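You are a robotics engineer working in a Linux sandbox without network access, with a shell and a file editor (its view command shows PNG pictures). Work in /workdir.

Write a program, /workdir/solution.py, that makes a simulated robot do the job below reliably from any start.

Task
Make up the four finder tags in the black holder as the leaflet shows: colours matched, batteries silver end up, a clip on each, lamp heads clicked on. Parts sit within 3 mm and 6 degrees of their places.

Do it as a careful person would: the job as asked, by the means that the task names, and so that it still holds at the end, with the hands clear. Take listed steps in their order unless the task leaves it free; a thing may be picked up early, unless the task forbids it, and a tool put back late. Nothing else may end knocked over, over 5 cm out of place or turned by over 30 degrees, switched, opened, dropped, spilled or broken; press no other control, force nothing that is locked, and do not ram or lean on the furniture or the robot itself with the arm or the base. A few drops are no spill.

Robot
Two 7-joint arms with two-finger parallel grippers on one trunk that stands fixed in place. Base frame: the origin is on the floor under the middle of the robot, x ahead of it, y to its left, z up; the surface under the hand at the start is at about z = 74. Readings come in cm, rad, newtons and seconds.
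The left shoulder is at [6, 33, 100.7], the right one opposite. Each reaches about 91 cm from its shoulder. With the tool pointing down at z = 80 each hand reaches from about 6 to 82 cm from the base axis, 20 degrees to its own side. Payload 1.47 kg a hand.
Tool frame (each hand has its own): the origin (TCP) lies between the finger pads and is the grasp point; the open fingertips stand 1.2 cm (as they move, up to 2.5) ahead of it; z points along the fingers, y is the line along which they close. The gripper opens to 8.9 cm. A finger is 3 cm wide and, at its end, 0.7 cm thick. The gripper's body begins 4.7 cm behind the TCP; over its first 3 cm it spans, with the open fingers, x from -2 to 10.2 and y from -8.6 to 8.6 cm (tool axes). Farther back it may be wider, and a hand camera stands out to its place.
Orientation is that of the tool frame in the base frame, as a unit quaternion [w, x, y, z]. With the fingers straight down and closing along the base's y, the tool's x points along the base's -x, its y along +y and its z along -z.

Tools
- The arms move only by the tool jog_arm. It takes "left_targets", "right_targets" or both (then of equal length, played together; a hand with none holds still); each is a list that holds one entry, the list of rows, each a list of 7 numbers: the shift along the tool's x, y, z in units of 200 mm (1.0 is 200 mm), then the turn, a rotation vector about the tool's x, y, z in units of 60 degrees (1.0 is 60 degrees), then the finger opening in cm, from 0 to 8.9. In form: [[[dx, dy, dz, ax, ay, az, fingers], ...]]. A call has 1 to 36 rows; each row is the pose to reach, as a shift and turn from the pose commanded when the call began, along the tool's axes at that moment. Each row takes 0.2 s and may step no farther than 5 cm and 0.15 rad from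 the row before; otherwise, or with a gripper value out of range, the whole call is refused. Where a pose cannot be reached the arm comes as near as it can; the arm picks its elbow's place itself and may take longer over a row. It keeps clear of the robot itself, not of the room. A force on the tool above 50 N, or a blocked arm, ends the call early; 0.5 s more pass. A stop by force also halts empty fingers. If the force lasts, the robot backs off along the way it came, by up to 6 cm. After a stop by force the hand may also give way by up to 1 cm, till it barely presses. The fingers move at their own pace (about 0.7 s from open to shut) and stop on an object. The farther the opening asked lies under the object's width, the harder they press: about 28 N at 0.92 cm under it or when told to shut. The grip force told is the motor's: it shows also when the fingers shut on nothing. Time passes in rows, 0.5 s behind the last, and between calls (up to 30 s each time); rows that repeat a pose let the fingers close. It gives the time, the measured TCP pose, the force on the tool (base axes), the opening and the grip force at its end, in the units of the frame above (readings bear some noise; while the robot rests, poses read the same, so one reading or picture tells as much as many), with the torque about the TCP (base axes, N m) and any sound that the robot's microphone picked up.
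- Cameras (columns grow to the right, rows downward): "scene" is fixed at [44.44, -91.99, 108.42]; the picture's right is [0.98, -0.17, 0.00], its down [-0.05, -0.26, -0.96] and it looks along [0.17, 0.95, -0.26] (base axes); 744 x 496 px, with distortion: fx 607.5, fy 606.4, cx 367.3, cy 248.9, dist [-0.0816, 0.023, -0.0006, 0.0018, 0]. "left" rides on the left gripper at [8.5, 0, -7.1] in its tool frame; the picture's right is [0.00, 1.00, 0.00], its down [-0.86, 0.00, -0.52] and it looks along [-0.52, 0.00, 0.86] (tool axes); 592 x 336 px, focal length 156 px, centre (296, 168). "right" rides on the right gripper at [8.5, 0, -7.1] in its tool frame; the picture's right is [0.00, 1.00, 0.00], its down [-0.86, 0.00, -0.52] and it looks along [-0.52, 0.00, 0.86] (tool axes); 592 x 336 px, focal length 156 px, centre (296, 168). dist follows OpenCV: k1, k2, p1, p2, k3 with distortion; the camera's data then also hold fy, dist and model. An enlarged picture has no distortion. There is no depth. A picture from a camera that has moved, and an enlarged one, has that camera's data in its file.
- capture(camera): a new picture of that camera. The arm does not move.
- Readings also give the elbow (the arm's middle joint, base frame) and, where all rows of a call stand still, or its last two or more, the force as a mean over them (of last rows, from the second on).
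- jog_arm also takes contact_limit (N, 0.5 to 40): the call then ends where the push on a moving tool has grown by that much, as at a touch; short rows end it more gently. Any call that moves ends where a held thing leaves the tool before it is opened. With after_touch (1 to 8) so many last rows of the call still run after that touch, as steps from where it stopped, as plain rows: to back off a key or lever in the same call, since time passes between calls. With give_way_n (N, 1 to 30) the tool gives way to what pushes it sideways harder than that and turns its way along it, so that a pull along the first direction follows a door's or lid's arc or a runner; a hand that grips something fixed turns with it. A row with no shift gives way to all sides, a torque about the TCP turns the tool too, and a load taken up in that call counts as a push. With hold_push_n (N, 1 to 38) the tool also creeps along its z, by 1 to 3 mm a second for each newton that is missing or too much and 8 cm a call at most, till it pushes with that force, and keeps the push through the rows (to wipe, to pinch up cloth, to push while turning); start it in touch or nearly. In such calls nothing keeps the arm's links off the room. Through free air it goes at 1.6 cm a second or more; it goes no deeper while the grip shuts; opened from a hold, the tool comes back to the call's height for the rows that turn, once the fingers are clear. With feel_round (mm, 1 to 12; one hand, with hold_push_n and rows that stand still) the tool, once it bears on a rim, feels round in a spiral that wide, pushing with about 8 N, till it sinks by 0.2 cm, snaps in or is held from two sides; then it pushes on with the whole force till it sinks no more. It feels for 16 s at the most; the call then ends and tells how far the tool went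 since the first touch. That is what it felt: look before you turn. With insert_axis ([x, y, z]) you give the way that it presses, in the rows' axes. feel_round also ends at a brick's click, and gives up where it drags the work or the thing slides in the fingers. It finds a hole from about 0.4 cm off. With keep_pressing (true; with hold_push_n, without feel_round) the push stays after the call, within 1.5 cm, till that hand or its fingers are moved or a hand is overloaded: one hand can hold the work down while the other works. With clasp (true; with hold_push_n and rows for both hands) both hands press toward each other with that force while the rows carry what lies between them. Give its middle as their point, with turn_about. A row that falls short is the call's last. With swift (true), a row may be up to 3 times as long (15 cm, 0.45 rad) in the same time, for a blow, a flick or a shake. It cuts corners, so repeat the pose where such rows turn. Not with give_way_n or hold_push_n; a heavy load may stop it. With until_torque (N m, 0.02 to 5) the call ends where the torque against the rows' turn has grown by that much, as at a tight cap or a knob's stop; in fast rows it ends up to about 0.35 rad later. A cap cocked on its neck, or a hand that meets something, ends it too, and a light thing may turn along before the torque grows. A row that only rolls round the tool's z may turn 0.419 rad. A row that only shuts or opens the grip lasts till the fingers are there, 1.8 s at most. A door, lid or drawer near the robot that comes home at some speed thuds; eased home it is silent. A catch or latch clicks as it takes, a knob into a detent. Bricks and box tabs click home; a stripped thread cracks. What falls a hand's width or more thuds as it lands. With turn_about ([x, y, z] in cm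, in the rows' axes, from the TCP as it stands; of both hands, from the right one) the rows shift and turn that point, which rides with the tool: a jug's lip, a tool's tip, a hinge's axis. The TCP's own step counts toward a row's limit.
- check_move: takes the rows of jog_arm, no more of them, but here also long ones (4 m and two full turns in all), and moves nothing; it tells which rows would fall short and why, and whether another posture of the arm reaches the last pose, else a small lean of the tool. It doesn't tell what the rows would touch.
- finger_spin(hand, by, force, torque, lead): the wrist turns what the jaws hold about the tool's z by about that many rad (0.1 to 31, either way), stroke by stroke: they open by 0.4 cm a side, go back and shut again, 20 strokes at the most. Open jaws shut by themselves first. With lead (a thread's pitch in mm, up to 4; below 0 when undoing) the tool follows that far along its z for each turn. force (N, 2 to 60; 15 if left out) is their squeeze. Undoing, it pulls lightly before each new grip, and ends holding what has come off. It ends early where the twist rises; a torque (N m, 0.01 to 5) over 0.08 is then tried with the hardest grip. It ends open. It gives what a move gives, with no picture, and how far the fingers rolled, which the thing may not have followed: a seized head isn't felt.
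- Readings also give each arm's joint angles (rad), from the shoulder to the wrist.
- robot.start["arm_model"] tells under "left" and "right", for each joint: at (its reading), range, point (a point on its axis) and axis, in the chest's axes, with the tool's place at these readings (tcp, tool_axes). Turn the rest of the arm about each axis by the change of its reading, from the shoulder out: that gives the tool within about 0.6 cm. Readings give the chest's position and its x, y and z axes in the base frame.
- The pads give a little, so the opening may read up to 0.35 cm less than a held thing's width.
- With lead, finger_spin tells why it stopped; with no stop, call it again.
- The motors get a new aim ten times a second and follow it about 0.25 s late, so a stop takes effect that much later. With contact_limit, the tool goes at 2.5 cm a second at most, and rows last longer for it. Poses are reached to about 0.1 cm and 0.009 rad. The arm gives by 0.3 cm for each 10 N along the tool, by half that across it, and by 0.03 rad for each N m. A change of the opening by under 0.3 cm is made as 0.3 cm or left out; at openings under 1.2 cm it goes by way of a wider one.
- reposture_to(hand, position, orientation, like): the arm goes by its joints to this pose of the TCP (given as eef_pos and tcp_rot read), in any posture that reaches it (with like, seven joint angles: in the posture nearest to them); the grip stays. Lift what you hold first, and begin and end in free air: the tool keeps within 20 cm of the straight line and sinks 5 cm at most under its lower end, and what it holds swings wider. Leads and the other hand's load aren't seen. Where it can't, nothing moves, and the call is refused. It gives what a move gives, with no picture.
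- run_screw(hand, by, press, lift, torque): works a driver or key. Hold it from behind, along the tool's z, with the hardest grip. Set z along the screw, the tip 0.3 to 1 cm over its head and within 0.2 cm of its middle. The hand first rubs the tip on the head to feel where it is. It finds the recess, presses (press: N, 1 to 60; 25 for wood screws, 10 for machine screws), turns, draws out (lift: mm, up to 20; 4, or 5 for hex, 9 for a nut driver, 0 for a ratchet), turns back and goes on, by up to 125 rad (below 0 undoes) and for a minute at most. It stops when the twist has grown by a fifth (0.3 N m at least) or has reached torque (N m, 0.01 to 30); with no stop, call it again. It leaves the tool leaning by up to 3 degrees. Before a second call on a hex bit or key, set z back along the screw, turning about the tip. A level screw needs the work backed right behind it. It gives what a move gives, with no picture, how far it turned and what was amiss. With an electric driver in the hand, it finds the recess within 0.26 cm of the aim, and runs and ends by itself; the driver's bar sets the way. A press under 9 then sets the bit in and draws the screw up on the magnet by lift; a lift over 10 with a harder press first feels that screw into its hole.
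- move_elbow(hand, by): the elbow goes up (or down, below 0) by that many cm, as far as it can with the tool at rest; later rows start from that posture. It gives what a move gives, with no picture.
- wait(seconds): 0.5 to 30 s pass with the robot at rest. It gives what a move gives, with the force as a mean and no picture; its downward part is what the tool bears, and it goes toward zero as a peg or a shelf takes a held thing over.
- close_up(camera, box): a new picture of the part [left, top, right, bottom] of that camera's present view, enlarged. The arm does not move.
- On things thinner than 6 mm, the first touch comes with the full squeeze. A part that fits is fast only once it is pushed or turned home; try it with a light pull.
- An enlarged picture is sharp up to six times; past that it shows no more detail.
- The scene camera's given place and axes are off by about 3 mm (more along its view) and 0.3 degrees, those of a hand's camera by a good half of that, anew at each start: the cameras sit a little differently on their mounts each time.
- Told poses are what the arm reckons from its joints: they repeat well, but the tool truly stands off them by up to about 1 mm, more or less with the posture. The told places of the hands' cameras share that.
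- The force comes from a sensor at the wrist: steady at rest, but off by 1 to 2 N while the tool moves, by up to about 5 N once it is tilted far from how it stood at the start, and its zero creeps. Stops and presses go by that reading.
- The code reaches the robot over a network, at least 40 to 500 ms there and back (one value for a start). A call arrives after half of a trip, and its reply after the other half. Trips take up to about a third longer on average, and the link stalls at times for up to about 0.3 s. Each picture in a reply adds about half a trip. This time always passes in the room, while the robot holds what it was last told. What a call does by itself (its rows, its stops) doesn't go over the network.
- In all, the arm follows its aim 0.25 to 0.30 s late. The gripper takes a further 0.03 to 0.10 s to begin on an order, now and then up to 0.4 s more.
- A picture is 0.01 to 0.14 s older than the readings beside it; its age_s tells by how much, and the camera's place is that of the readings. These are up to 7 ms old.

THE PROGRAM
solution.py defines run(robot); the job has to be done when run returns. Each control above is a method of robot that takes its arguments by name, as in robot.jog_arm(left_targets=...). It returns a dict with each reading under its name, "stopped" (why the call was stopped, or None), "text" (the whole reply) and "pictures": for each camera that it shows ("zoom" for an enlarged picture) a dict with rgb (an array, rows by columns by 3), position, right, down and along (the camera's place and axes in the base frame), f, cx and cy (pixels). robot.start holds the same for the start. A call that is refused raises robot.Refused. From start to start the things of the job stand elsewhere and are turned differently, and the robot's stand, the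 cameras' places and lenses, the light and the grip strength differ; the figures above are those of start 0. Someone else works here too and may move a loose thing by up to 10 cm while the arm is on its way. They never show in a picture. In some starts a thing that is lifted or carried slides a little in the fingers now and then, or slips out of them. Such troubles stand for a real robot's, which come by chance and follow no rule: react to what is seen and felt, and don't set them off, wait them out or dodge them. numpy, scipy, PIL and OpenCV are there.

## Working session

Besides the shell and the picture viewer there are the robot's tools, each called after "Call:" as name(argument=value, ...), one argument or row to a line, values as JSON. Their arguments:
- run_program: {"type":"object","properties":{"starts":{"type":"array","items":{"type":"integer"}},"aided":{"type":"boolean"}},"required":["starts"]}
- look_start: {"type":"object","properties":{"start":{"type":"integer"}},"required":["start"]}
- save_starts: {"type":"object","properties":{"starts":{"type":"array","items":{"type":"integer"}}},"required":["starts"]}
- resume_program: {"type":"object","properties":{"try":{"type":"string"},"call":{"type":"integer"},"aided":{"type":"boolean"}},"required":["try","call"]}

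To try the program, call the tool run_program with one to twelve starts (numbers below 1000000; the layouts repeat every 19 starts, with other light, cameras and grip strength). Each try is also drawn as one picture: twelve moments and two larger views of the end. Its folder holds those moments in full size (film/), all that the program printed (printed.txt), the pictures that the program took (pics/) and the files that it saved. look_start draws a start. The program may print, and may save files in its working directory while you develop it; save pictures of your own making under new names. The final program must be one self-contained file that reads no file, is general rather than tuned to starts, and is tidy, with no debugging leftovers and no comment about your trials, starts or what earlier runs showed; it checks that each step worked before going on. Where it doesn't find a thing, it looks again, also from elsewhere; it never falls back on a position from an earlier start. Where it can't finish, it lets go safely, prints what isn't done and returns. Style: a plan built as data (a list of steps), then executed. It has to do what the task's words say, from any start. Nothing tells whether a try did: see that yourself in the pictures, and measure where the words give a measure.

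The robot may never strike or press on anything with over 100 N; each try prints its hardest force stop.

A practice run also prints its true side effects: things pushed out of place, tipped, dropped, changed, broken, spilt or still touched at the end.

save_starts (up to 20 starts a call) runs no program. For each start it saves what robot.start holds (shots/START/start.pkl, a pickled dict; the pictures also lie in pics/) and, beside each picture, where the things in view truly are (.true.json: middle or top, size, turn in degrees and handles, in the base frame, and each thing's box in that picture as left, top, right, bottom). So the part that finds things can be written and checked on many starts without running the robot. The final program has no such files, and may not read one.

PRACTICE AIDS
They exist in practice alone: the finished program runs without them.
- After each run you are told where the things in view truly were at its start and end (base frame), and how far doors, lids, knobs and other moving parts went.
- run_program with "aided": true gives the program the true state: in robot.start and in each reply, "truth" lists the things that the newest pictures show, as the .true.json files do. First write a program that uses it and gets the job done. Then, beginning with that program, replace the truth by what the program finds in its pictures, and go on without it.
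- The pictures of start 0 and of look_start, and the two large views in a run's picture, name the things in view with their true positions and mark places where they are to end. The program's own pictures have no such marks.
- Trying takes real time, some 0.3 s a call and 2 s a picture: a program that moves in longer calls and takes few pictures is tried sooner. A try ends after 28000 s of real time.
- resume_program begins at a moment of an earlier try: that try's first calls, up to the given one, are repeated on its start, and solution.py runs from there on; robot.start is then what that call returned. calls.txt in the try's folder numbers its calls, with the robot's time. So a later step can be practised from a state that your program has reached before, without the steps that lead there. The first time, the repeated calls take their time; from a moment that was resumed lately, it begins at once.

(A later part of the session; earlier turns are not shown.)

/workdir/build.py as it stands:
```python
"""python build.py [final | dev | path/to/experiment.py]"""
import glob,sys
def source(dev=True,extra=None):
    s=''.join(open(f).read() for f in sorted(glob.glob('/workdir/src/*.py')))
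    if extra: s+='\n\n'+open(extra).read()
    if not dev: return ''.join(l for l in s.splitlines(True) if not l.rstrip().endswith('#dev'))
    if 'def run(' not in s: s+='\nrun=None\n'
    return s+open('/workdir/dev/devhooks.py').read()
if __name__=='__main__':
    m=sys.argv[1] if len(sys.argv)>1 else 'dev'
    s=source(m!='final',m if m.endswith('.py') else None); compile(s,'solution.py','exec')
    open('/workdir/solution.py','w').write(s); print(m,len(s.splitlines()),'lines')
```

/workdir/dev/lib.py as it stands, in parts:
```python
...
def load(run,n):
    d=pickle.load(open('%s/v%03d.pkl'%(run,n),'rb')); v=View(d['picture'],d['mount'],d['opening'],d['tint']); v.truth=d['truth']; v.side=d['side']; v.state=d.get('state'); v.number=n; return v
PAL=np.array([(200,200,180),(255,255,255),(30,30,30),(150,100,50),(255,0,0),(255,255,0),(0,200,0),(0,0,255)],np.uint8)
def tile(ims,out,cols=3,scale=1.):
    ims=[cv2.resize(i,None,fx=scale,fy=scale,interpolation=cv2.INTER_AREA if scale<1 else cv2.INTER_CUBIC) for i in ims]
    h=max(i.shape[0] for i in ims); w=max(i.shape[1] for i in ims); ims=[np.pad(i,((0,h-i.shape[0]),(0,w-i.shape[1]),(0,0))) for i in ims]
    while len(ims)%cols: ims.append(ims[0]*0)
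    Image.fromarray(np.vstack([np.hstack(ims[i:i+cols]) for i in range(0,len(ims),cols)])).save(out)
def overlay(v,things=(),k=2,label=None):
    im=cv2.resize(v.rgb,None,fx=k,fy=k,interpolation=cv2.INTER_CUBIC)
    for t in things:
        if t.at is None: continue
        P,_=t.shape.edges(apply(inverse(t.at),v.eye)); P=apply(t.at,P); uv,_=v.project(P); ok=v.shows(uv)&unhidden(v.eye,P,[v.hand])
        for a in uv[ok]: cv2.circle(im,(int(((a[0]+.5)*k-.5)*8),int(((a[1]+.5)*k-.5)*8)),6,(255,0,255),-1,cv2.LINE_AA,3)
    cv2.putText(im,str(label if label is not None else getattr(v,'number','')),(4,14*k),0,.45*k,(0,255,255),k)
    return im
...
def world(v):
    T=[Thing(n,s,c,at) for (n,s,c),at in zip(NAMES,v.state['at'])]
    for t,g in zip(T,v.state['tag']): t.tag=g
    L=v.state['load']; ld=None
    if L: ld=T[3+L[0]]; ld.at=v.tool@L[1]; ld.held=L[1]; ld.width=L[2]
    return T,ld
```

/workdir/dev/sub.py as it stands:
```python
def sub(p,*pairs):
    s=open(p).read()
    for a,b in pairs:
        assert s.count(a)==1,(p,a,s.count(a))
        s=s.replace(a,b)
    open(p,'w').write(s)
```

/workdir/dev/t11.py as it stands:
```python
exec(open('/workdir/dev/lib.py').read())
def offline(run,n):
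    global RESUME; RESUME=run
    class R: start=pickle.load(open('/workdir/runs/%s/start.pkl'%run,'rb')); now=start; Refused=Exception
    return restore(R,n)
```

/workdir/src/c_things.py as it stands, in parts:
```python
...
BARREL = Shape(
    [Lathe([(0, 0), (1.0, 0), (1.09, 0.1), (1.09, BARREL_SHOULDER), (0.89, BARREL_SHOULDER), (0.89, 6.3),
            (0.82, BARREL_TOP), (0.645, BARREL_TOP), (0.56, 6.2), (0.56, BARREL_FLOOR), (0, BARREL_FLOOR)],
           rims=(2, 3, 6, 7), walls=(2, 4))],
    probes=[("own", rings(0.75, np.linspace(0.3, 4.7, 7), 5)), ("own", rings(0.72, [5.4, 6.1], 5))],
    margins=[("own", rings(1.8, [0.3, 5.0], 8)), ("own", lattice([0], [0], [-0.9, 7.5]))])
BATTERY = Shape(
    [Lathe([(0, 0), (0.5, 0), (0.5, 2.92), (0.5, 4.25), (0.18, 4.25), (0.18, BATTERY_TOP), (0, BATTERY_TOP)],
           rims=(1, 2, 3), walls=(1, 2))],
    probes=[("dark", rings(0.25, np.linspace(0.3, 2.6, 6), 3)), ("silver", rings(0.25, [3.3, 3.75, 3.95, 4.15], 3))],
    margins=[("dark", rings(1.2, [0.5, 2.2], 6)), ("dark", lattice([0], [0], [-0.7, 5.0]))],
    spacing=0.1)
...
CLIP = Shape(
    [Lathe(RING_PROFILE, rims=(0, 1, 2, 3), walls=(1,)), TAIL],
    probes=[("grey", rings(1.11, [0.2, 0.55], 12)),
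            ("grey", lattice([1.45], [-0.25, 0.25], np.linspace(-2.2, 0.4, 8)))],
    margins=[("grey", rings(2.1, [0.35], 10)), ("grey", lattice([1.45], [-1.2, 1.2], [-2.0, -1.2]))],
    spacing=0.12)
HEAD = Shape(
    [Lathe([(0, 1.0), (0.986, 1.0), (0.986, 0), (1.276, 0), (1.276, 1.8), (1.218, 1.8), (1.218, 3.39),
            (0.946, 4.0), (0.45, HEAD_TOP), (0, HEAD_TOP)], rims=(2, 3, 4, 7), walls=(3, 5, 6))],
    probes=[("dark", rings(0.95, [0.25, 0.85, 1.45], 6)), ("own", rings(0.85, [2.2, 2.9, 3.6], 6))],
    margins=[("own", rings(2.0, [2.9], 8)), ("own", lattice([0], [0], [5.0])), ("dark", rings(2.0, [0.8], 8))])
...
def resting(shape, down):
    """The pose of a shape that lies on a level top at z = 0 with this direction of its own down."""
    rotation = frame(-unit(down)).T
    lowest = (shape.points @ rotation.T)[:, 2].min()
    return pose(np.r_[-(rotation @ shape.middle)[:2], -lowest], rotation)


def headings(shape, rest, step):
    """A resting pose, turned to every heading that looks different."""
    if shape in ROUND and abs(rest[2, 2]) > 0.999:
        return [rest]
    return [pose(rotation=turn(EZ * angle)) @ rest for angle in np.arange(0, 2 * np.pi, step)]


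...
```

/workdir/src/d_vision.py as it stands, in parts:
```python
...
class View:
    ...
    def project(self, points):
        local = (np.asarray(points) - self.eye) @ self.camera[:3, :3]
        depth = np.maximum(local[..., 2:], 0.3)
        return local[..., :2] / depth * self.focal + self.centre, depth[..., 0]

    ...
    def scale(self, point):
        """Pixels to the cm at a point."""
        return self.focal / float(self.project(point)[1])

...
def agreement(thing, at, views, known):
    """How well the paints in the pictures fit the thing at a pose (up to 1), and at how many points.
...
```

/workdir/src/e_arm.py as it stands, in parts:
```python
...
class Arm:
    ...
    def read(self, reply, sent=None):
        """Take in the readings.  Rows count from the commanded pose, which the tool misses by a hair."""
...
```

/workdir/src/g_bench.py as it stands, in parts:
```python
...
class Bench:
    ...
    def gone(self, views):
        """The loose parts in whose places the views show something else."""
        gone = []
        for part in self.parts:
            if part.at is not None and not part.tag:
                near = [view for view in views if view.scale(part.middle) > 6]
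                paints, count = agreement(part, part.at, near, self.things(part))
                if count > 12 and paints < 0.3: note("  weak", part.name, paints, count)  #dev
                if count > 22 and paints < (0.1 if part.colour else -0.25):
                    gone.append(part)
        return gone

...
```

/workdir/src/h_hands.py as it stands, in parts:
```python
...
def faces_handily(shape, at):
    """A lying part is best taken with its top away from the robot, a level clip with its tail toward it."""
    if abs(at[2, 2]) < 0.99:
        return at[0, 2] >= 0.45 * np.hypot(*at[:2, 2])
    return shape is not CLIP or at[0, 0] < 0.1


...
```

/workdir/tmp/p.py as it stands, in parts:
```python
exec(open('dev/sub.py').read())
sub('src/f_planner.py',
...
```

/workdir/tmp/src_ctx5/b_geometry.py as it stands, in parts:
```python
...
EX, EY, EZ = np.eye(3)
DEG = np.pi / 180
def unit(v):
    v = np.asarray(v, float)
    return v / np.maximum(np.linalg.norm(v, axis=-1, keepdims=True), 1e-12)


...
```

```bash
cd /workdir && cat > tmp/w1.py <<'E'
exec(open('/workdir/dev/lib.py').read())
v=load('runs/023_start56',48); T,ld=world(v)
for t in T:
    if t.shape is CLIP and t.at is not None:
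        print(t.middle, v.scale(t.middle), v.project(t.middle)[0], agreement(t,t.at,[v],[o for o in T if o is not t and o.at is not None]))
tile([overlay(v,[t for t in T if t.shape is CLIP],k=2), cv2.resize(PAL[v.paints],None,fx=2,fy=2,interpolation=0)],'tmp/show.png',cols=1)
E
python tmp/w1.py; grep -ah 'weak' runs/02[123]*/log.txt | awk '{print $2,$3,$4,$5,$6}' | sort | awk '{print}' | head -80
```

```text
[ 58.48781004 -15.47413964  74.26412798] 7.627091886504409 [358.93349311 179.07576162] (np.float64(0.8181818127632141), 40)
[ 62.54411635 -34.9016901   74.19874173] 6.858626303871401 [481.89061366 217.28975104] (np.float64(-0.27272728085517883), 40)
[ 45.38906574 -18.58079723  74.24285339] 6.212838181552786 [323.27855941 251.68228074] (np.float64(0.0), 0)
[51.0258458   5.37448283 75.17047686] 8.580119648726843 [179.89861977 151.8057763 ] (np.float64(0.4431818127632141), 40)
battery 0.154 24  
battery 0.158 15  
battery 0.178 14  
battery 0.200 17  
battery 0.257 24  
battery 0.264 21  
battery 0.264 24  
battery 0.267 14  
battery 0.296 21  
battery 0.296 21  
battery 0.296 21  
battery 0.296 21  
battery 0.296 24  
clip -0.024 17  
clip -0.032 40  
clip -0.057 40  
clip -0.080 40  
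clip -0.091 40  
clip -0.104 20  
clip -0.118 30  
clip -0.121 40  
clip -0.140 40  
clip -0.216 40  
clip -0.216 40  
clip -0.273 40  
clip -0.273 40  
clip -0.273 40  
clip -0.290 27  
clip -0.290 27  
clip -0.330 40  
clip -0.365 22  
clip 0.011 40  
clip 0.019 22  
clip 0.032 27  
clip 0.037 23  
clip 0.048 40  
clip 0.052 40  
clip 0.061 29  
clip 0.091 29  
clip 0.098 40  
clip 0.105 40  
clip 0.114 40  
clip 0.116 40  
clip 0.125 40  
clip 0.125 40  
clip 0.125 40  
clip 0.125 40  
clip 0.158 15  
clip 0.167 26  
clip 0.170 40  
clip 0.170 40  
clip 0.185 23  
clip 0.193 40  
clip 0.193 40  
clip 0.195 40  
clip 0.200 21  
clip 0.205 40  
clip 0.205 40  
clip 0.216 40  
clip 0.229 20  
clip 0.232 40  
clip 0.239 40  
clip 0.239 40  
clip 0.250 16  
clip 0.260 21  
clip 0.268 34  
clip 0.270 40  
clip 0.273 40  
clip 0.273 40  
clip 0.287 22  
clip 0.295 40  
clip 0.298 40  
green lamp head 0.288 36
yellow lamp head -0.534 36
yellow lamp head 0.176 30
yellow lamp head 0.259 23
yellow lamp head 0.260 21
yellow lamp head 0.292 20
```

View /workdir/tmp/show.png

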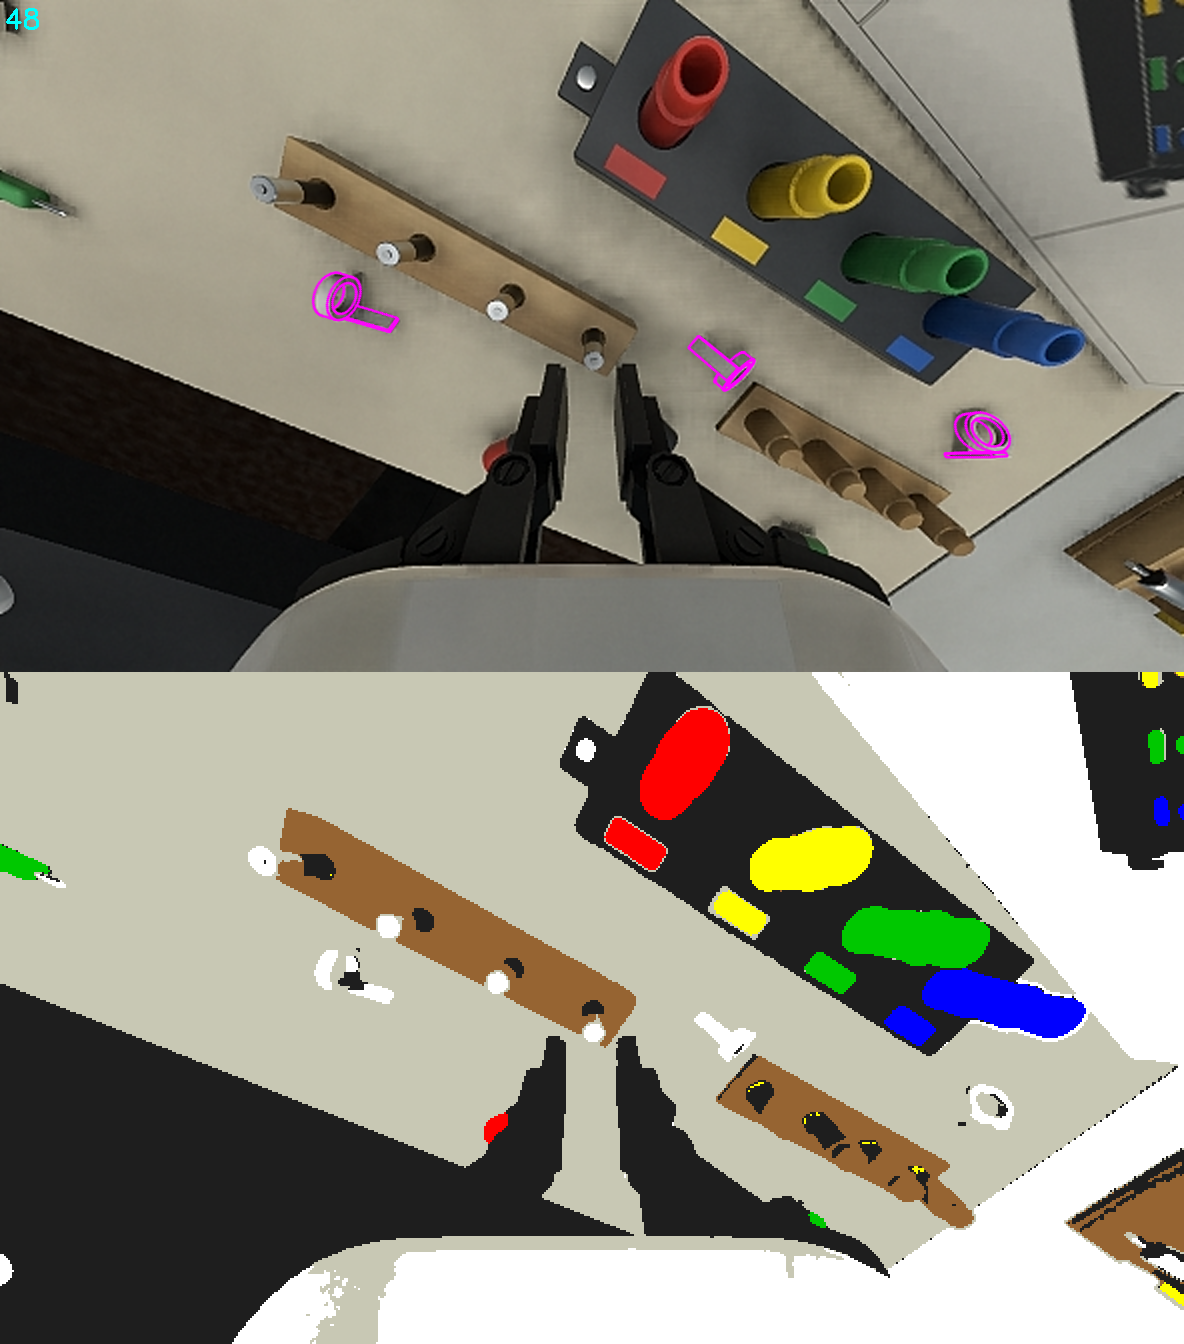

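```bash
cd /workdir && python - <<'E'
exec(open('dev/sub.py').read())
sub('src/g_bench.py', ("paints < (0.1 if part.colour else -0.25)", "paints < (0.1 if part.colour else -0.5)"))
E
python build.py dev && cat > tmp/w2.py <<'E'
exec(open('/workdir/dev/t11.py').read())
job=offline('023_start66',60) if False else None
import itertools
rng=np.random.default_rng(0)
for shape in (CLIP,HEAD,BARREL,BATTERY):
    m=99
    for k in range(3000):
        d=unit(rng.normal(size=3)*rng.choice([0.02,0.1,0.2,1])+rng.choice([-1,1])*EZ*(k%2))
        n=sum(faces_handily(shape,at) for at in headings(shape,resting(shape,d),30*DEG))
        m=min(m,n)
    print(m)
E
python tmp/w2.py
```

```text
dev 2431 lines
4
1
1
1
```

Call:
run_program(
  starts=[66,85,59,60,61,62,63,64,65,67,69,74],
  aided=true,
)

```text
start 66: the program ran to its end; ended at 878 s after 539 calls; force stops 0; side effects: none; picture: runs/024_start66/film.png
truly, at the start (base frame, cm): tag barrel middle [49.7, 4.5, 77.2], turned 86.0 degrees; battery middle [51.1, 23.3, 76.7], turned -90.0 degrees; parcel clip middle [56.2, 13.4, 74.4], turned 102.0 degrees; tag barrel middle [67.8, 18.0, 77.2], turned -160.0 degrees; battery middle [51.1, 18.1, 76.7], turned -90.0 degrees; parcel clip middle [57.8, -11.0, 74.4], turned 24.0 degrees; tag barrel middle [43.9, -9.8, 77.2], turned -88.0 degrees; battery middle [51.1, 12.9, 76.7], turned -90.0 degrees; parcel clip middle [39.6, -1.9, 74.4], turned -46.0 degrees; tag barrel middle [54.8, 32.3, 77.2], turned -29.0 degrees; battery middle [51.1, 7.7, 76.7], turned -90.0 degrees; parcel clip middle [59.0, 8.1, 75.8], turned -42.0 degrees; lamp head middle [42.7, -16.4, 75.3], turned -163.0 degrees; lamp head middle [62.2, -20.2, 75.3], turned -121.0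 degrees; lamp head middle [42.9, 11.2, 75.3], turned -158.0 degrees; lamp head middle [55.1, 0.4, 75.3], turned -100.0 degrees
truly, at the end (base frame, cm): tag barrel middle [62.1, 10.3, 77.8], turned -154.0 degrees; parcel clip middle [62.0, 4.1, 78.7], turned -90.0 degrees; tag barrel middle [62.1, 4.1, 77.8], turned -161.0 degrees; parcel clip middle [61.9, -2.1, 78.7], turned -90.0 degrees; tag barrel middle [62.1, -2.1, 77.8], turned -88.0 degrees; parcel clip middle [62.0, 10.3, 78.7], turned -91.0 degrees; tag barrel middle [62.1, -8.3, 77.8], turned -30.0 degrees; parcel clip middle [62.0, -8.3, 78.7], turned -89.0 degrees; lamp head middle [62.1, 10.3, 82.5], turned 77.0 degrees; lamp head middle [62.1, 4.1, 82.5], turned 164.0 degrees; lamp head middle [62.0, -2.1, 82.6], turned -149.0 degrees; lamp head middle [62.1, -8.3, 82.5], turned -138.0 degrees; steel roller middle [55.7, -45.0, 76.4], turned 0.0 degrees; green plug middle [42.7, 38.6, 74.5], turned -180.0 degrees
there is no way to take a clip for the blue tag; trying again
All four tags are made up.

start 85: the program ran to its end; ended at 946 s after 566 calls; force stops 0; side effects: none; picture: runs/024_start85/film.png
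truly, at the start (base frame, cm): tag barrel middle [49.7, 4.5, 77.2], turned 86.0 degrees; battery middle [51.1, 23.3, 76.7], turned -90.0 degrees; parcel clip middle [56.2, 13.4, 74.4], turned 102.0 degrees; tag barrel middle [67.8, 18.0, 77.2], turned -160.0 degrees; battery middle [51.1, 18.1, 76.7], turned -90.0 degrees; parcel clip middle [57.8, -11.0, 74.4], turned 24.0 degrees; tag barrel middle [43.9, -9.8, 77.2], turned -88.0 degrees; battery middle [51.1, 12.9, 76.7], turned -90.0 degrees; parcel clip middle [39.6, -1.9, 74.4], turned -46.0 degrees; tag barrel middle [54.8, 32.3, 77.2], turned -29.0 degrees; battery middle [51.1, 7.7, 76.7], turned -90.0 degrees; parcel clip middle [59.0, 8.1, 75.8], turned -42.0 degrees; lamp head middle [42.7, -16.4, 75.3], turned -163.0 degrees; lamp head middle [62.2, -20.2, 75.3], turned -121.0 degrees; lamp head middle [42.9, 11.2, 75.3], turned -158.0 degrees; lamp head middle [55.1, 0.4, 75.3], turned -100.0 degrees
truly, at the end (base frame, cm): tag barrel middle [62.1, 10.3, 77.8], turned -154.0 degrees; parcel clip middle [61.9, 4.2, 78.7], turned -90.0 degrees; tag barrel middle [62.1, 4.1, 77.8], turned -173.0 degrees; parcel clip middle [61.9, -8.3, 78.7], turned -91.0 degrees; tag barrel middle [62.1, -2.1, 77.8], turned -87.0 degrees; parcel clip middle [62.0, -2.1, 78.7], turned -91.0 degrees; tag barrel middle [62.1, -8.3, 77.8], turned -30.0 degrees; parcel clip middle [62.0, 10.3, 78.7], turned -89.0 degrees; lamp head middle [62.1, 10.3, 82.5], turned -137.0 degrees; lamp head middle [62.1, 4.1, 82.5], turned 165.0 degrees; lamp head middle [62.1, -2.1, 82.5], turned -150.0 degrees; lamp head middle [62.1, -8.3, 82.5], turned -163.0 degrees; steel roller middle [55.7, -45.0, 76.4], turned 0.0 degrees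; green plug middle [42.7, 38.6, 74.5], turned -180.0 degrees
All four tags are made up.

start 59: the program ran to its end; ended at 949 s after 538 calls; force stops 0; side effects: none; picture: runs/024_start59/film.png
truly, at the start (base frame, cm): tag barrel middle [53.7, 1.5, 77.2], turned 35.0 degrees; battery middle [51.1, 23.3, 76.7], turned -90.0 degrees; parcel clip middle [42.9, 21.4, 74.4], turned 20.0 degrees; tag barrel middle [48.2, 31.8, 77.2], turned -41.0 degrees; battery middle [51.1, 18.1, 76.7], turned -90.0 degrees; parcel clip middle [62.4, 17.9, 74.4], turned -31.0 degrees; tag barrel middle [67.0, -21.6, 77.2], turned -87.0 degrees; battery middle [51.1, 12.9, 76.7], turned -90.0 degrees; parcel clip middle [36.1, -20.1, 74.4], turned 100.0 degrees; tag barrel middle [57.8, 23.0, 77.2], turned 132.0 degrees; battery middle [51.1, 7.7, 76.7], turned -90.0 degrees; parcel clip middle [56.8, -26.3, 74.4], turned -132.0 degrees; lamp head middle [42.5, -24.0, 75.3], turned 60.0 degrees; lamp head middle [54.7, 6.5, 75.2], turned -31.0 degrees; lamp head middle [44.9, 2.4, 75.3], turned 114.0 degrees; lamp head middle [37.3, -11.7, 75.3], turned 108.0 degrees
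truly, at the end (base frame, cm): tag barrel middle [62.1, 10.3, 77.8], turned 36.0 degrees; parcel clip middle [62.0, 4.1, 78.7], turned -89.0 degrees; tag barrel middle [62.1, 4.1, 77.8], turned -40.0 degrees; battery middle [62.1, -2.0, 79.6], turned -76.0 degrees; parcel clip middle [62.0, 10.3, 78.7], turned -89.0 degrees; tag barrel middle [62.1, -2.1, 77.8], turned -88.0 degrees; battery middle [62.1, 4.1, 79.6], turned -80.0 degrees; parcel clip middle [62.1, -8.2, 78.7], turned -94.0 degrees; tag barrel middle [62.2, -8.3, 77.8], turned 141.0 degrees; parcel clip middle [62.0, -2.0, 78.7], turned -91.0 degrees; lamp head middle [62.1, 10.3, 82.5], turned -121.0 degrees; lamp head middle [62.1, 4.1, 82.5], turned 157.0 degrees; lamp head middle [62.1, -2.1, 82.5], turned -150.0 degrees; lamp head middle [62.2, -8.3, 82.5], turned -126.0 degrees; white plug middle [38.6, 48.0, 74.5], turned -180.0 degrees; yellow plug middle [46.8, 52.7, 74.6], turned -180.0 degrees
All four tags are made up.

start 60: the program ran to its end; ended at 910 s after 537 calls; force stops 0; side effects: none; picture: runs/024_start60/film.png
truly, at the start (base frame, cm): tag barrel middle [35.2, 11.3, 77.2], turned 30.0 degrees; battery middle [46.1, 8.3, 76.7], turned -90.0 degrees; parcel clip middle [63.1, -36.9, 74.4], turned -89.0 degrees; tag barrel middle [48.0, -15.4, 77.2], turned 164.0 degrees; battery middle [46.1, 3.1, 76.7], turned -90.0 degrees; parcel clip middle [49.0, -35.7, 74.6], turned -49.0 degrees; tag barrel middle [44.8, -10.6, 77.2], turned 37.0 degrees; battery middle [46.1, -2.1, 76.7], turned -90.0 degrees; parcel clip middle [33.5, -13.1, 74.4], turned -2.0 degrees; tag barrel middle [35.2, -4.8, 77.2], turned -169.0 degrees; battery middle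 [46.1, -7.3, 76.7], turned -90.0 degrees; parcel clip middle [62.0, -29.5, 74.4], turned 63.0 degrees; lamp head middle [34.5, -30.9, 75.3], turned 0.0 degrees; lamp head middle [35.3, -39.3, 75.3], turned 127.0 degrees; lamp head middle [37.9, -20.7, 75.3], turned 114.0 degrees; lamp head middle [43.4, -40.2, 75.3], turned 81.0 degrees
truly, at the end (base frame, cm): tag barrel middle [57.1, -4.7, 77.8], turned 30.0 degrees; tag barrel middle [57.1, -10.9, 77.8], turned 164.0 degrees; parcel clip middle [57.0, -23.3, 78.7], turned -91.0 degrees; tag barrel middle [57.2, -17.1, 77.8], turned 52.0 degrees; tag barrel middle [57.1, -23.3, 77.8], turned 162.0 degrees; parcel clip middle [57.1, -17.1, 78.7], turned -89.0 degrees; lamp head middle [57.1, -4.7, 82.5], turned 121.0 degrees; lamp head middle [57.1, -10.9, 82.5], turned -166.0 degrees; lamp head middle [57.2, -17.1, 82.5], turned -61.0 degrees; lamp head middle [57.1, -23.3, 82.5], turned 167.0 degrees; tag leaflet middle [79.9, -13.1, 87.3], turned -84.0 degrees; white plug middle [33.6, 33.0, 74.5], turned -180.0 degrees; yellow plug middle [41.8, 37.7, 74.6], turned -180.0 degrees; red plug middle [50.0, 36.8, 74.6], turned -180.0 degrees; green plug middle [37.7, 23.6, 74.5], turned -180.0 degrees
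All four tags are made up.

start 61: the program ran to its end; ended at 889 s after 554 calls; force stops 0; side effects: none; picture: runs/024_start61/film.png
truly, at the start (base frame, cm): tag barrel middle [65.6, 17.2, 77.2], turned 119.0 degrees; battery middle [51.1, 18.3, 76.7], turned -90.0 degrees; parcel clip middle [56.8, 12.4, 74.4], turned 82.0 degrees; tag barrel middle [44.9, -6.7, 77.2], turned 152.0 degrees; battery middle [51.1, 13.1, 76.7], turned -90.0 degrees; parcel clip middle [69.0, -19.3, 74.4], turned -43.0 degrees; tag barrel middle [47.5, -13.3, 77.2], turned -163.0 degrees; battery middle [51.1, 7.9, 76.7], turned -90.0 degrees; parcel clip middle [50.4, -3.5, 74.4], turned 21.0 degrees; tag barrel middle [43.9, 1.2, 77.2], turned -12.0 degrees; battery middle [51.1, 2.7, 76.7], turned -90.0 degrees; parcel clip middle [65.3, -26.7, 74.4], turned -89.0 degrees; lamp head middle [38.8, -13.0, 75.3], turned -89.0 degrees; lamp head middle [40.6, -26.0, 75.3], turned 161.0 degrees; lamp head middle [47.1, -26.4, 75.3], turned -112.0 degrees; lamp head middle [46.4, -19.4, 75.3], turned -133.0 degrees
truly, at the end (base frame, cm): tag barrel middle [62.1, 5.4, 77.8], turned 119.0 degrees; battery middle [62.1, -13.3, 79.6], turned -121.0 degrees; parcel clip middle [62.0, 5.4, 78.7], turned -90.0 degrees; tag barrel middle [62.1, -0.9, 77.8], turned 154.0 degrees; battery middle [62.1, -7.1, 79.6], turned -82.0 degrees; parcel clip middle [62.0, -7.0, 78.7], turned -89.0 degrees; tag barrel middle [62.1, -7.1, 77.8], turned -162.0 degrees; battery middle [62.2, -0.9, 79.6], turned -80.0 degrees; parcel clip middle [62.0, -0.8, 78.7], turned -90.0 degrees; tag barrel middle [62.1, -13.3, 77.8], turned -12.0 degrees; parcel clip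 middle [62.0, -13.2, 78.7], turned -89.0 degrees; lamp head middle [62.1, 5.4, 82.5], turned 151.0 degrees; lamp head middle [62.1, -0.9, 82.5], turned -150.0 degrees; lamp head middle [62.1, -7.1, 82.5], turned -85.0 degrees; lamp head middle [62.1, -13.3, 82.5], turned -37.0 degrees; white plug middle [38.6, 43.0, 74.5], turned -180.0 degrees
the left arm was stopped: stopped in row 6 (left hand): the held thing left the tool; the commanded ; trying again
All four tags are made up.

start 62: the program ran to its end; ended at 897 s after 552 calls; force stops 0; side effects: none; picture: runs/024_start62/film.png
truly, at the start (base frame, cm): tag barrel middle [40.4, 12.1, 77.2], turned 89.0 degrees; battery middle [46.1, 23.3, 76.7], turned -90.0 degrees; parcel clip middle [43.3, 1.4, 74.4], turned 109.0 degrees; tag barrel middle [35.0, 23.1, 77.2], turned -152.0 degrees; battery middle [46.1, 18.1, 76.7], turned -90.0 degrees; parcel clip middle [36.0, 16.2, 74.4], turned -70.0 degrees; tag barrel middle [38.4, -4.9, 77.2], turned -129.0 degrees; battery middle [46.1, 12.9, 76.7], turned -90.0 degrees; parcel clip middle [59.7, -18.0, 74.4], turned -168.0 degrees; tag barrel middle [32.0, -4.4, 77.2], turned 1.0 degrees; battery middle [46.1, 7.7, 76.7], turned -90.0 degrees; parcel clip middle [32.0, -22.2, 74.4], turned -167.0 degrees; lamp head middle [55.1, -23.8, 75.3], turned -102.0 degrees; lamp head middle [40.0, -25.4, 75.3], turned 125.0 degrees; lamp head middle [34.3, -14.0, 75.3], turned -16.0 degrees; lamp head middle [39.2, -20.0, 75.3], turned -130.0 degrees
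truly, at the end (base frame, cm): tag barrel middle [57.1, 10.3, 77.8], turned 89.0 degrees; parcel clip middle [56.9, 10.3, 78.7], turned -91.0 degrees; tag barrel middle [57.1, 4.2, 77.8], turned -152.0 degrees; parcel clip middle [57.0, -2.1, 78.7], turned -91.0 degrees; tag barrel middle [57.2, -2.1, 77.8], turned -129.0 degrees; parcel clip middle [57.0, 4.2, 78.7], turned -87.0 degrees; tag barrel middle [57.1, -8.3, 77.8], turned 1.0 degrees; parcel clip middle [57.0, -8.3, 78.7], turned -91.0 degrees; lamp head middle [57.1, 10.3, 82.6], turned 163.0 degrees; lamp head middle [57.1, 4.2, 82.5], turned 151.0 degrees; lamp head middle [57.2, -2.1, 82.5], turned -76.0 degrees; lamp head middle [57.1, -8.3, 82.6], turned -143.0 degrees; white plug middle [33.6, 48.0, 74.5], turned -180.0 degrees; yellow plug middle [41.8, 52.7, 74.6], turned -180.0 degrees; green plug middle [37.7, 38.6, 74.5], turned -180.0 degrees; red plug middle [50.0, 51.8, 74.6], turned -180.0 degrees
the green lamp head has been moved; trying again
the blue lamp head has been moved; trying again
All four tags are made up.

start 63: the program ran to its end; ended at 1069 s after 523 calls; force stops 0; side effects: none; picture: runs/024_start63/film.png
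truly, at the start (base frame, cm): tag barrel middle [31.9, 27.8, 77.2], turned 158.0 degrees; battery middle [46.1, 18.3, 76.7], turned -90.0 degrees; parcel clip middle [42.5, -4.5, 74.4], turned 100.0 degrees; tag barrel middle [51.1, 3.6, 77.2], turned 143.0 degrees; battery middle [46.1, 13.1, 76.7], turned -90.0 degrees; parcel clip middle [31.6, -11.9, 74.4], turned 15.0 degrees; tag barrel middle [51.1, 13.9, 77.2], turned -82.0 degrees; battery middle [46.1, 7.9, 76.7], turned -90.0 degrees; parcel clip middle [32.5, -20.8, 74.4], turned 118.0 degrees; tag barrel middle [32.9, 14.8, 77.2], turned -175.0 degrees; battery middle [46.1, 2.7, 76.7], turned -90.0 degrees; parcel clip middle [35.1, 5.4, 74.4], turned 58.0 degrees; lamp head middle [52.1, -5.2, 75.3], turned -96.0 degrees; lamp head middle [37.6, -7.6, 75.3], turned -106.0 degrees; lamp head middle [50.2, -18.5, 75.3], turned 65.0 degrees; lamp head middle [39.9, -18.0, 75.3], turned 87.0 degrees
truly, at the end (base frame, cm): tag barrel middle [57.1, 5.3, 77.8], turned 159.0 degrees; battery middle [57.2, -13.3, 79.6], turned -90.0 degrees; parcel clip middle [57.0, 5.4, 78.7], turned -89.0 degrees; tag barrel middle [57.1, -1.0, 77.8], turned 143.0 degrees; battery middle [57.1, -7.0, 79.6], turned -77.0 degrees; parcel clip middle [56.9, -7.0, 78.7], turned -89.0 degrees; tag barrel middle [57.1, -7.0, 77.8], turned -82.0 degrees; battery middle [57.1, -0.9, 79.6], turned -85.0 degrees; parcel clip middle [57.0, -13.3, 78.7], turned -89.0 degrees; tag barrel middle [57.1, -13.3, 77.8], turned -174.0 degrees; battery middle [57.1, 5.3, 79.6], turned -81.0 degrees; parcel clip middle [57.0, -1.0, 78.7], turned -89.0 degrees; lamp head middle [52.1, -5.2, 75.3], turned -96.0 degrees; lamp head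 middle [57.1, -0.1, 82.7], turned 72.0 degrees; lamp head middle [50.2, -18.5, 75.3], turned 65.0 degrees; lamp head middle [39.9, -18.0, 75.3], turned 87.0 degrees
the clip has been moved; trying again
the clip does not lie as it did; trying again
the lamp head does not sit in the yellow tag; trying again
no lamp head for the yellow tag is to be seen
Not done: lamp head of the red tag, lamp head of the yellow tag, lamp head of the green tag, lamp head of the blue tag
cut by the dev guard

start 64: the program ran to its end; ended at 878 s after 554 calls; force stops 0; side effects: none; picture: runs/024_start64/film.png
truly, at the start (base frame, cm): tag barrel middle [55.4, 16.6, 77.2], turned 89.0 degrees; battery middle [61.1, 28.3, 76.7], turned -90.0 degrees; parcel clip middle [79.8, -14.4, 74.4], turned -91.0 degrees; tag barrel middle [52.3, 22.6, 77.2], turned 73.0 degrees; battery middle [61.1, 23.1, 76.7], turned -90.0 degrees; parcel clip middle [54.5, -11.5, 74.4], turned -43.0 degrees; tag barrel middle [47.3, -11.9, 77.2], turned -54.0 degrees; battery middle [61.1, 17.9, 76.7], turned -90.0 degrees; parcel clip middle [47.8, 13.4, 74.4], turned 145.0 degrees; tag barrel middle [54.1, -6.1, 77.2], turned 119.0 degrees; battery middle [61.1, 12.7, 76.7], turned -90.0 degrees; parcel clip middle [66.9, -2.3, 74.4], turned -14.0 degrees; lamp head middle [47.7, -21.2, 75.3], turned -166.0 degrees; lamp head middle [77.0, -19.6, 75.3], turned 10.0 degrees; lamp head middle [66.4, 4.5, 75.3], turned -82.0 degrees; lamp head middle [55.7, 1.3, 75.3], turned -116.0 degrees
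truly, at the end (base frame, cm): tag barrel middle [72.1, 15.3, 77.8], turned 90.0 degrees; parcel clip middle [72.0, -3.2, 78.7], turned -90.0 degrees; tag barrel middle [72.1, 9.1, 77.8], turned 72.0 degrees; parcel clip middle [72.0, 3.0, 78.7], turned -90.0 degrees; tag barrel middle [72.1, 2.9, 77.8], turned -54.0 degrees; parcel clip middle [71.9, 9.1, 78.7], turned -89.0 degrees; tag barrel middle [72.1, -3.3, 77.8], turned 119.0 degrees; parcel clip middle [72.0, 15.4, 78.7], turned -88.0 degrees; lamp head middle [72.1, 15.3, 82.5], turned 120.0 degrees; lamp head middle [72.1, 9.1, 82.6], turned 177.0 degrees; lamp head middle [72.2, 3.0, 82.6], turned -163.0 degrees; lamp head middle [72.1, -3.3, 82.5], turned 89.0 degrees; tag leaflet middle [88.8, 13.1, 87.3], turned -93.0 degrees; green plug middle [52.7, 43.6, 74.5], turned -180.0 degrees
All four tags are made up.

start 65: the program ran to its end; ended at 1105 s after 516 calls; force stops 0; side effects: none; picture: runs/024_start65/film.png
truly, at the start (base frame, cm): tag barrel middle [65.5, 23.0, 77.2], turned -23.0 degrees; battery middle [51.1, 18.3, 76.7], turned -90.0 degrees; parcel clip middle [61.1, 16.3, 74.4], turned 153.0 degrees; tag barrel middle [48.8, -5.4, 77.2], turned 175.0 degrees; battery middle [51.1, 13.1, 76.7], turned -90.0 degrees; parcel clip middle [41.7, -20.8, 74.4], turned 136.0 degrees; tag barrel middle [56.2, 8.7, 77.2], turned -77.0 degrees; battery middle [51.1, 7.9, 76.7], turned -90.0 degrees; parcel clip middle [41.6, 2.7, 74.4], turned 177.0 degrees; tag barrel middle [40.7, 12.0, 77.2], turned -153.0 degrees; battery middle [51.1, 2.7, 76.7], turned -90.0 degrees; parcel clip middle [51.8, -32.2, 74.4], turned -40.0 degrees; lamp head middle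 [57.5, -16.0, 75.3], turned 49.0 degrees; lamp head middle [58.3, -32.6, 75.3], turned 98.0 degrees; lamp head middle [42.9, -30.6, 75.3], turned 129.0 degrees; lamp head middle [64.2, -29.6, 75.3], turned -53.0 degrees
truly, at the end (base frame, cm): tag barrel middle [62.1, 5.3, 77.8], turned -22.0 degrees; parcel clip middle [62.0, 5.3, 78.7], turned -89.0 degrees; tag barrel middle [62.2, -0.9, 77.8], turned 175.0 degrees; parcel clip middle [62.0, -7.1, 78.7], turned -90.0 degrees; tag barrel middle [62.2, -7.1, 77.8], turned -78.0 degrees; parcel clip middle [62.1, -0.9, 78.7], turned -89.0 degrees; tag barrel middle [62.2, -13.2, 77.8], turned 175.0 degrees; parcel clip middle [62.1, -13.3, 78.7], turned -90.0 degrees; lamp head middle [62.1, 5.3, 82.5], turned 99.0 degrees; lamp head middle [62.2, -0.9, 82.6], turned 159.0 degrees; lamp head middle [62.2, -7.1, 82.5], turned -74.0 degrees; lamp head middle [62.2, -13.3, 82.6], turned -78.0 degrees; white plug middle [38.6, 43.0, 74.5], turned -180.0 degrees; yellow plug middle [46.8, 47.7, 74.6], turned -180.0 degrees; green plug middle [42.7, 33.6, 74.5], turned -180.0 degrees; red plug middle [55.0, 46.8, 74.6], turned -180.0 degrees
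the yellow lamp head has been moved; trying again
All four tags are made up.

start 67: the program ran to its end; ended at 972 s after 522 calls; force stops 0; side effects: none; picture: runs/024_start67/film.png
truly, at the start (base frame, cm): tag barrel middle [42.7, 25.4, 77.2], turned -136.0 degrees; battery middle [51.1, 18.3, 76.7], turned -90.0 degrees; parcel clip middle [59.7, -16.2, 75.2], turned -63.0 degrees; tag barrel middle [39.8, 6.6, 77.2], turned 121.0 degrees; battery middle [51.1, 13.1, 76.7], turned -90.0 degrees; parcel clip middle [40.0, -11.7, 74.4], turned -26.0 degrees; tag barrel middle [58.1, 19.4, 77.2], turned 155.0 degrees; battery middle [51.1, 7.9, 76.7], turned -90.0 degrees; parcel clip middle [41.7, -18.2, 74.4], turned 60.0 degrees; tag barrel middle [47.1, 11.4, 77.2], turned 132.0 degrees; battery middle [51.1, 2.7, 76.7], turned -90.0 degrees; parcel clip middle [61.3, -28.0, 74.4], turned 82.0 degrees; lamp head middle [42.6, -4.1, 75.3], turned 49.0 degrees; lamp head middle [49.9, -5.7, 75.3], turned -46.0 degrees; lamp head middle [34.7, -3.4, 75.3], turned -143.0 degrees; lamp head middle [68.7, -25.2, 75.3], turned -135.0 degrees
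truly, at the end (base frame, cm): tag barrel middle [62.1, 5.3, 77.8], turned -136.0 degrees; parcel clip middle [62.1, -13.3, 78.7], turned -90.0 degrees; tag barrel middle [62.1, -0.9, 77.8], turned 121.0 degrees; parcel clip middle [62.0, 5.3, 78.7], turned -90.0 degrees; tag barrel middle [62.1, -7.1, 77.8], turned 154.0 degrees; battery middle [62.1, -0.9, 79.6], turned -81.0 degrees; parcel clip middle [62.0, -1.0, 78.7], turned -89.0 degrees; tag barrel middle [62.2, -13.3, 77.8], turned 132.0 degrees; parcel clip middle [61.9, -7.1, 78.7], turned -91.0 degrees; lamp head middle [62.1, 5.3, 82.5], turned 150.0 degrees; lamp head middle [62.1, -0.9, 82.5], turned -166.0 degrees; lamp head middle [62.1, -7.1, 82.5], turned -150.0 degrees; lamp head middle [62.2, -13.3, 82.6], turned 165.0 degrees; white plug middle [38.6, 43.0, 74.5], turned 180.0 degrees; yellow plug middle [46.8, 47.6, 74.6], turned 180.0 degrees; tag leaflet middle [77.3, 6.0, 87.3], turned -78.0 degrees
there is no way to take a clip for the blue tag; trying again
there is no way to take a clip for the blue tag; trying again
there is no way to take a clip for the blue tag; trying again
the fingers met something beside the clip; trying again
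there is no way to take a clip for the blue tag; trying again
All four tags are made up.

start 69: the program ran to its end; ended at 791 s after 475 calls; force stops 0; side effects: none; picture: runs/024_start69/film.png
truly, at the start (base frame, cm): tag barrel middle [42.1, 25.8, 77.2], turned 83.0 degrees; battery middle [46.1, 13.3, 76.7], turned -90.0 degrees; parcel clip middle [49.8, -9.5, 74.4], turned -109.0 degrees; tag barrel middle [41.5, -5.3, 77.2], turned -7.0 degrees; battery middle [46.1, 8.1, 76.7], turned -90.0 degrees; parcel clip middle [39.2, -33.8, 74.4], turned -88.0 degrees; tag barrel middle [50.3, -14.7, 77.2], turned 122.0 degrees; battery middle [46.1, 2.9, 76.7], turned -90.0 degrees; parcel clip middle [51.7, -28.0, 74.4], turned 143.0 degrees; tag barrel middle [41.7, 20.3, 77.2], turned 59.0 degrees; battery middle [46.1, -2.3, 76.7], turned -90.0 degrees; parcel clip middle [58.2, -29.6, 74.4], turned -5.0 degrees; lamp head middle [34.3, -19.6, 75.3], turned -129.0 degrees; lamp head middle [33.6, -25.9, 75.3], turned 93.0 degrees; lamp head middle [34.0, 0.7, 75.3], turned -40.0 degrees; lamp head middle [39.7, -13.5, 75.3], turned 154.0 degrees
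truly, at the end (base frame, cm): tag barrel middle [57.1, 0.3, 77.8], turned 83.0 degrees; battery middle [57.1, -18.3, 79.6], turned -111.0 degrees; parcel clip middle [57.0, 0.2, 78.7], turned -91.0 degrees; tag barrel middle [57.1, -5.9, 77.8], turned -7.0 degrees; parcel clip middle [57.0, -18.3, 78.7], turned -90.0 degrees; tag barrel middle [57.1, -12.1, 77.8], turned 123.0 degrees; parcel clip middle [57.0, -12.1, 78.7], turned -91.0 degrees; tag barrel middle [57.1, -18.3, 77.8], turned 74.0 degrees; parcel clip middle [57.0, -5.9, 78.7], turned -90.0 degrees; lamp head middle [57.1, 0.3, 82.6], turned -151.0 degrees; lamp head middle [57.1, -5.9, 82.5], turned -134.0 degrees; lamp head middle [57.1, -12.1, 82.5], turned -151.0 degrees; lamp head middle [57.1, -18.3, 82.5], turned -165.0 degrees; white plug middle [33.6, 38.0, 74.5], turned -180.0 degrees; yellow plug middle [41.8, 42.7, 74.6], turned -180.0 degrees; red plug middle [50.0, 41.8, 74.6], turned -180.0 degrees
All four tags are made up.

start 74: the program ran to its end; ended at 1140 s after 558 calls; force stops 0; side effects: none; picture: runs/024_start74/film.png
truly, at the start (base frame, cm): tag barrel middle [47.5, -13.3, 77.2], turned -178.0 degrees; battery middle [46.1, 8.3, 76.7], turned -90.0 degrees; parcel clip middle [38.3, -36.8, 74.4], turned 94.0 degrees; tag barrel middle [55.5, 14.1, 77.2], turned -121.0 degrees; battery middle [46.1, 3.1, 76.7], turned -90.0 degrees; parcel clip middle [47.7, -39.1, 74.6], turned -162.0 degrees; tag barrel middle [37.1, -5.6, 77.2], turned -87.0 degrees; battery middle [46.1, -2.1, 76.7], turned -90.0 degrees; parcel clip middle [50.7, -9.3, 75.2], turned -34.0 degrees; tag barrel middle [48.1, -17.6, 77.2], turned 41.0 degrees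; battery middle [46.1, -7.3, 76.7], turned -90.0 degrees; parcel clip middle [37.6, -14.5, 74.4], turned -31.0 degrees; lamp head middle [33.3, -31.8, 75.3], turned -43.0 degrees; lamp head middle [31.3, -40.6, 75.3], turned -44.0 degrees; lamp head middle [35.6, 4.7, 75.3], turned 124.0 degrees; lamp head middle [41.6, -25.6, 75.3], turned 51.0 degrees
truly, at the end (base frame, cm): tag barrel middle [57.2, -4.7, 77.8], turned -178.0 degrees; parcel clip middle [57.0, -17.1, 78.7], turned -89.0 degrees; tag barrel middle [57.1, -10.9, 77.8], turned -120.0 degrees; battery middle [57.1, -17.2, 79.6], turned -76.0 degrees; parcel clip middle [57.0, -10.9, 78.7], turned -89.0 degrees; tag barrel middle [57.1, -17.1, 77.8], turned -87.0 degrees; battery middle [57.2, -4.6, 79.6], turned -79.0 degrees; parcel clip middle [57.0, -23.3, 78.7], turned -92.0 degrees; tag barrel middle [57.1, -23.3, 77.8], turned 40.0 degrees; battery middle [57.1, -10.9, 79.6], turned -84.0 degrees; parcel clip middle [57.0, -4.7, 78.7], turned -89.0 degrees; lamp head middle [57.2, -4.7, 82.6], turned 119.0 degrees; lamp head middle [57.1, -10.9, 82.5], turned 154.0 degrees; lamp head middle [57.1, -17.1, 82.5], turned -74.0 degrees; lamp head middle [57.1, -23.3, 82.5], turned -93.0 degrees; tag leaflet middle [78.8, -7.2, 87.3], turned -74.0 degrees
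All four tags are made up.
```

```bash
cd /workdir; L=runs/024_start63/log.txt; grep -a -n 'PUSH\|TROUBLE\|HOPELESS\|aside\|lost\|not easy\|MOVE.*head' $L | cut -c1-200; n=$(grep -a -n 'MOVE.*lamp head' $L | tail -1 | cut -d: -f1); sed -n "$n,+62p" $L | sed 's/ q \[[^]]*\]//' | cut -c1-230
```

```text
178:lost clip
179:TROUBLE the clip has been moved 
439:TROUBLE the clip does not lie as it did 
628:  not easy None [5.4]
629:MOVE yellow yellow lamp head left fit 3.678 [37.14 -8.757 77.02]z[0.155 0.503 -0.850]x[-0.251 -0.813 -0.526] lean 60.000 0.900 spin 0.000
728:lost yellow lamp head
729:TROUBLE the lamp head does not sit in the yellow tag 
785:lost yellow lamp head
836:HOPELESS no lamp head for the yellow tag is to be seen
837:  not easy 6.680 [2.3]
838:MOVE blue blue lamp head left fit 3.913 [39.86 -17.41 77.08]z[-0.010 -0.204 -0.979]x[0.046 0.978 -0.205] lean 80.000 0.900 spin 0.000
MOVE blue blue lamp head left fit 3.913 [39.86 -17.41 77.08]z[-0.010 -0.204 -0.979]x[0.046 0.978 -0.205] lean 80.000 0.900 spin 0.000
   #524 jog l 8  t 1069.200 [37.7, -4.11, 99.05] w 3.390 g 0.000 F [1.0, -0.4, -0.3]  
real seconds 1287.647 cpu 173.151
```

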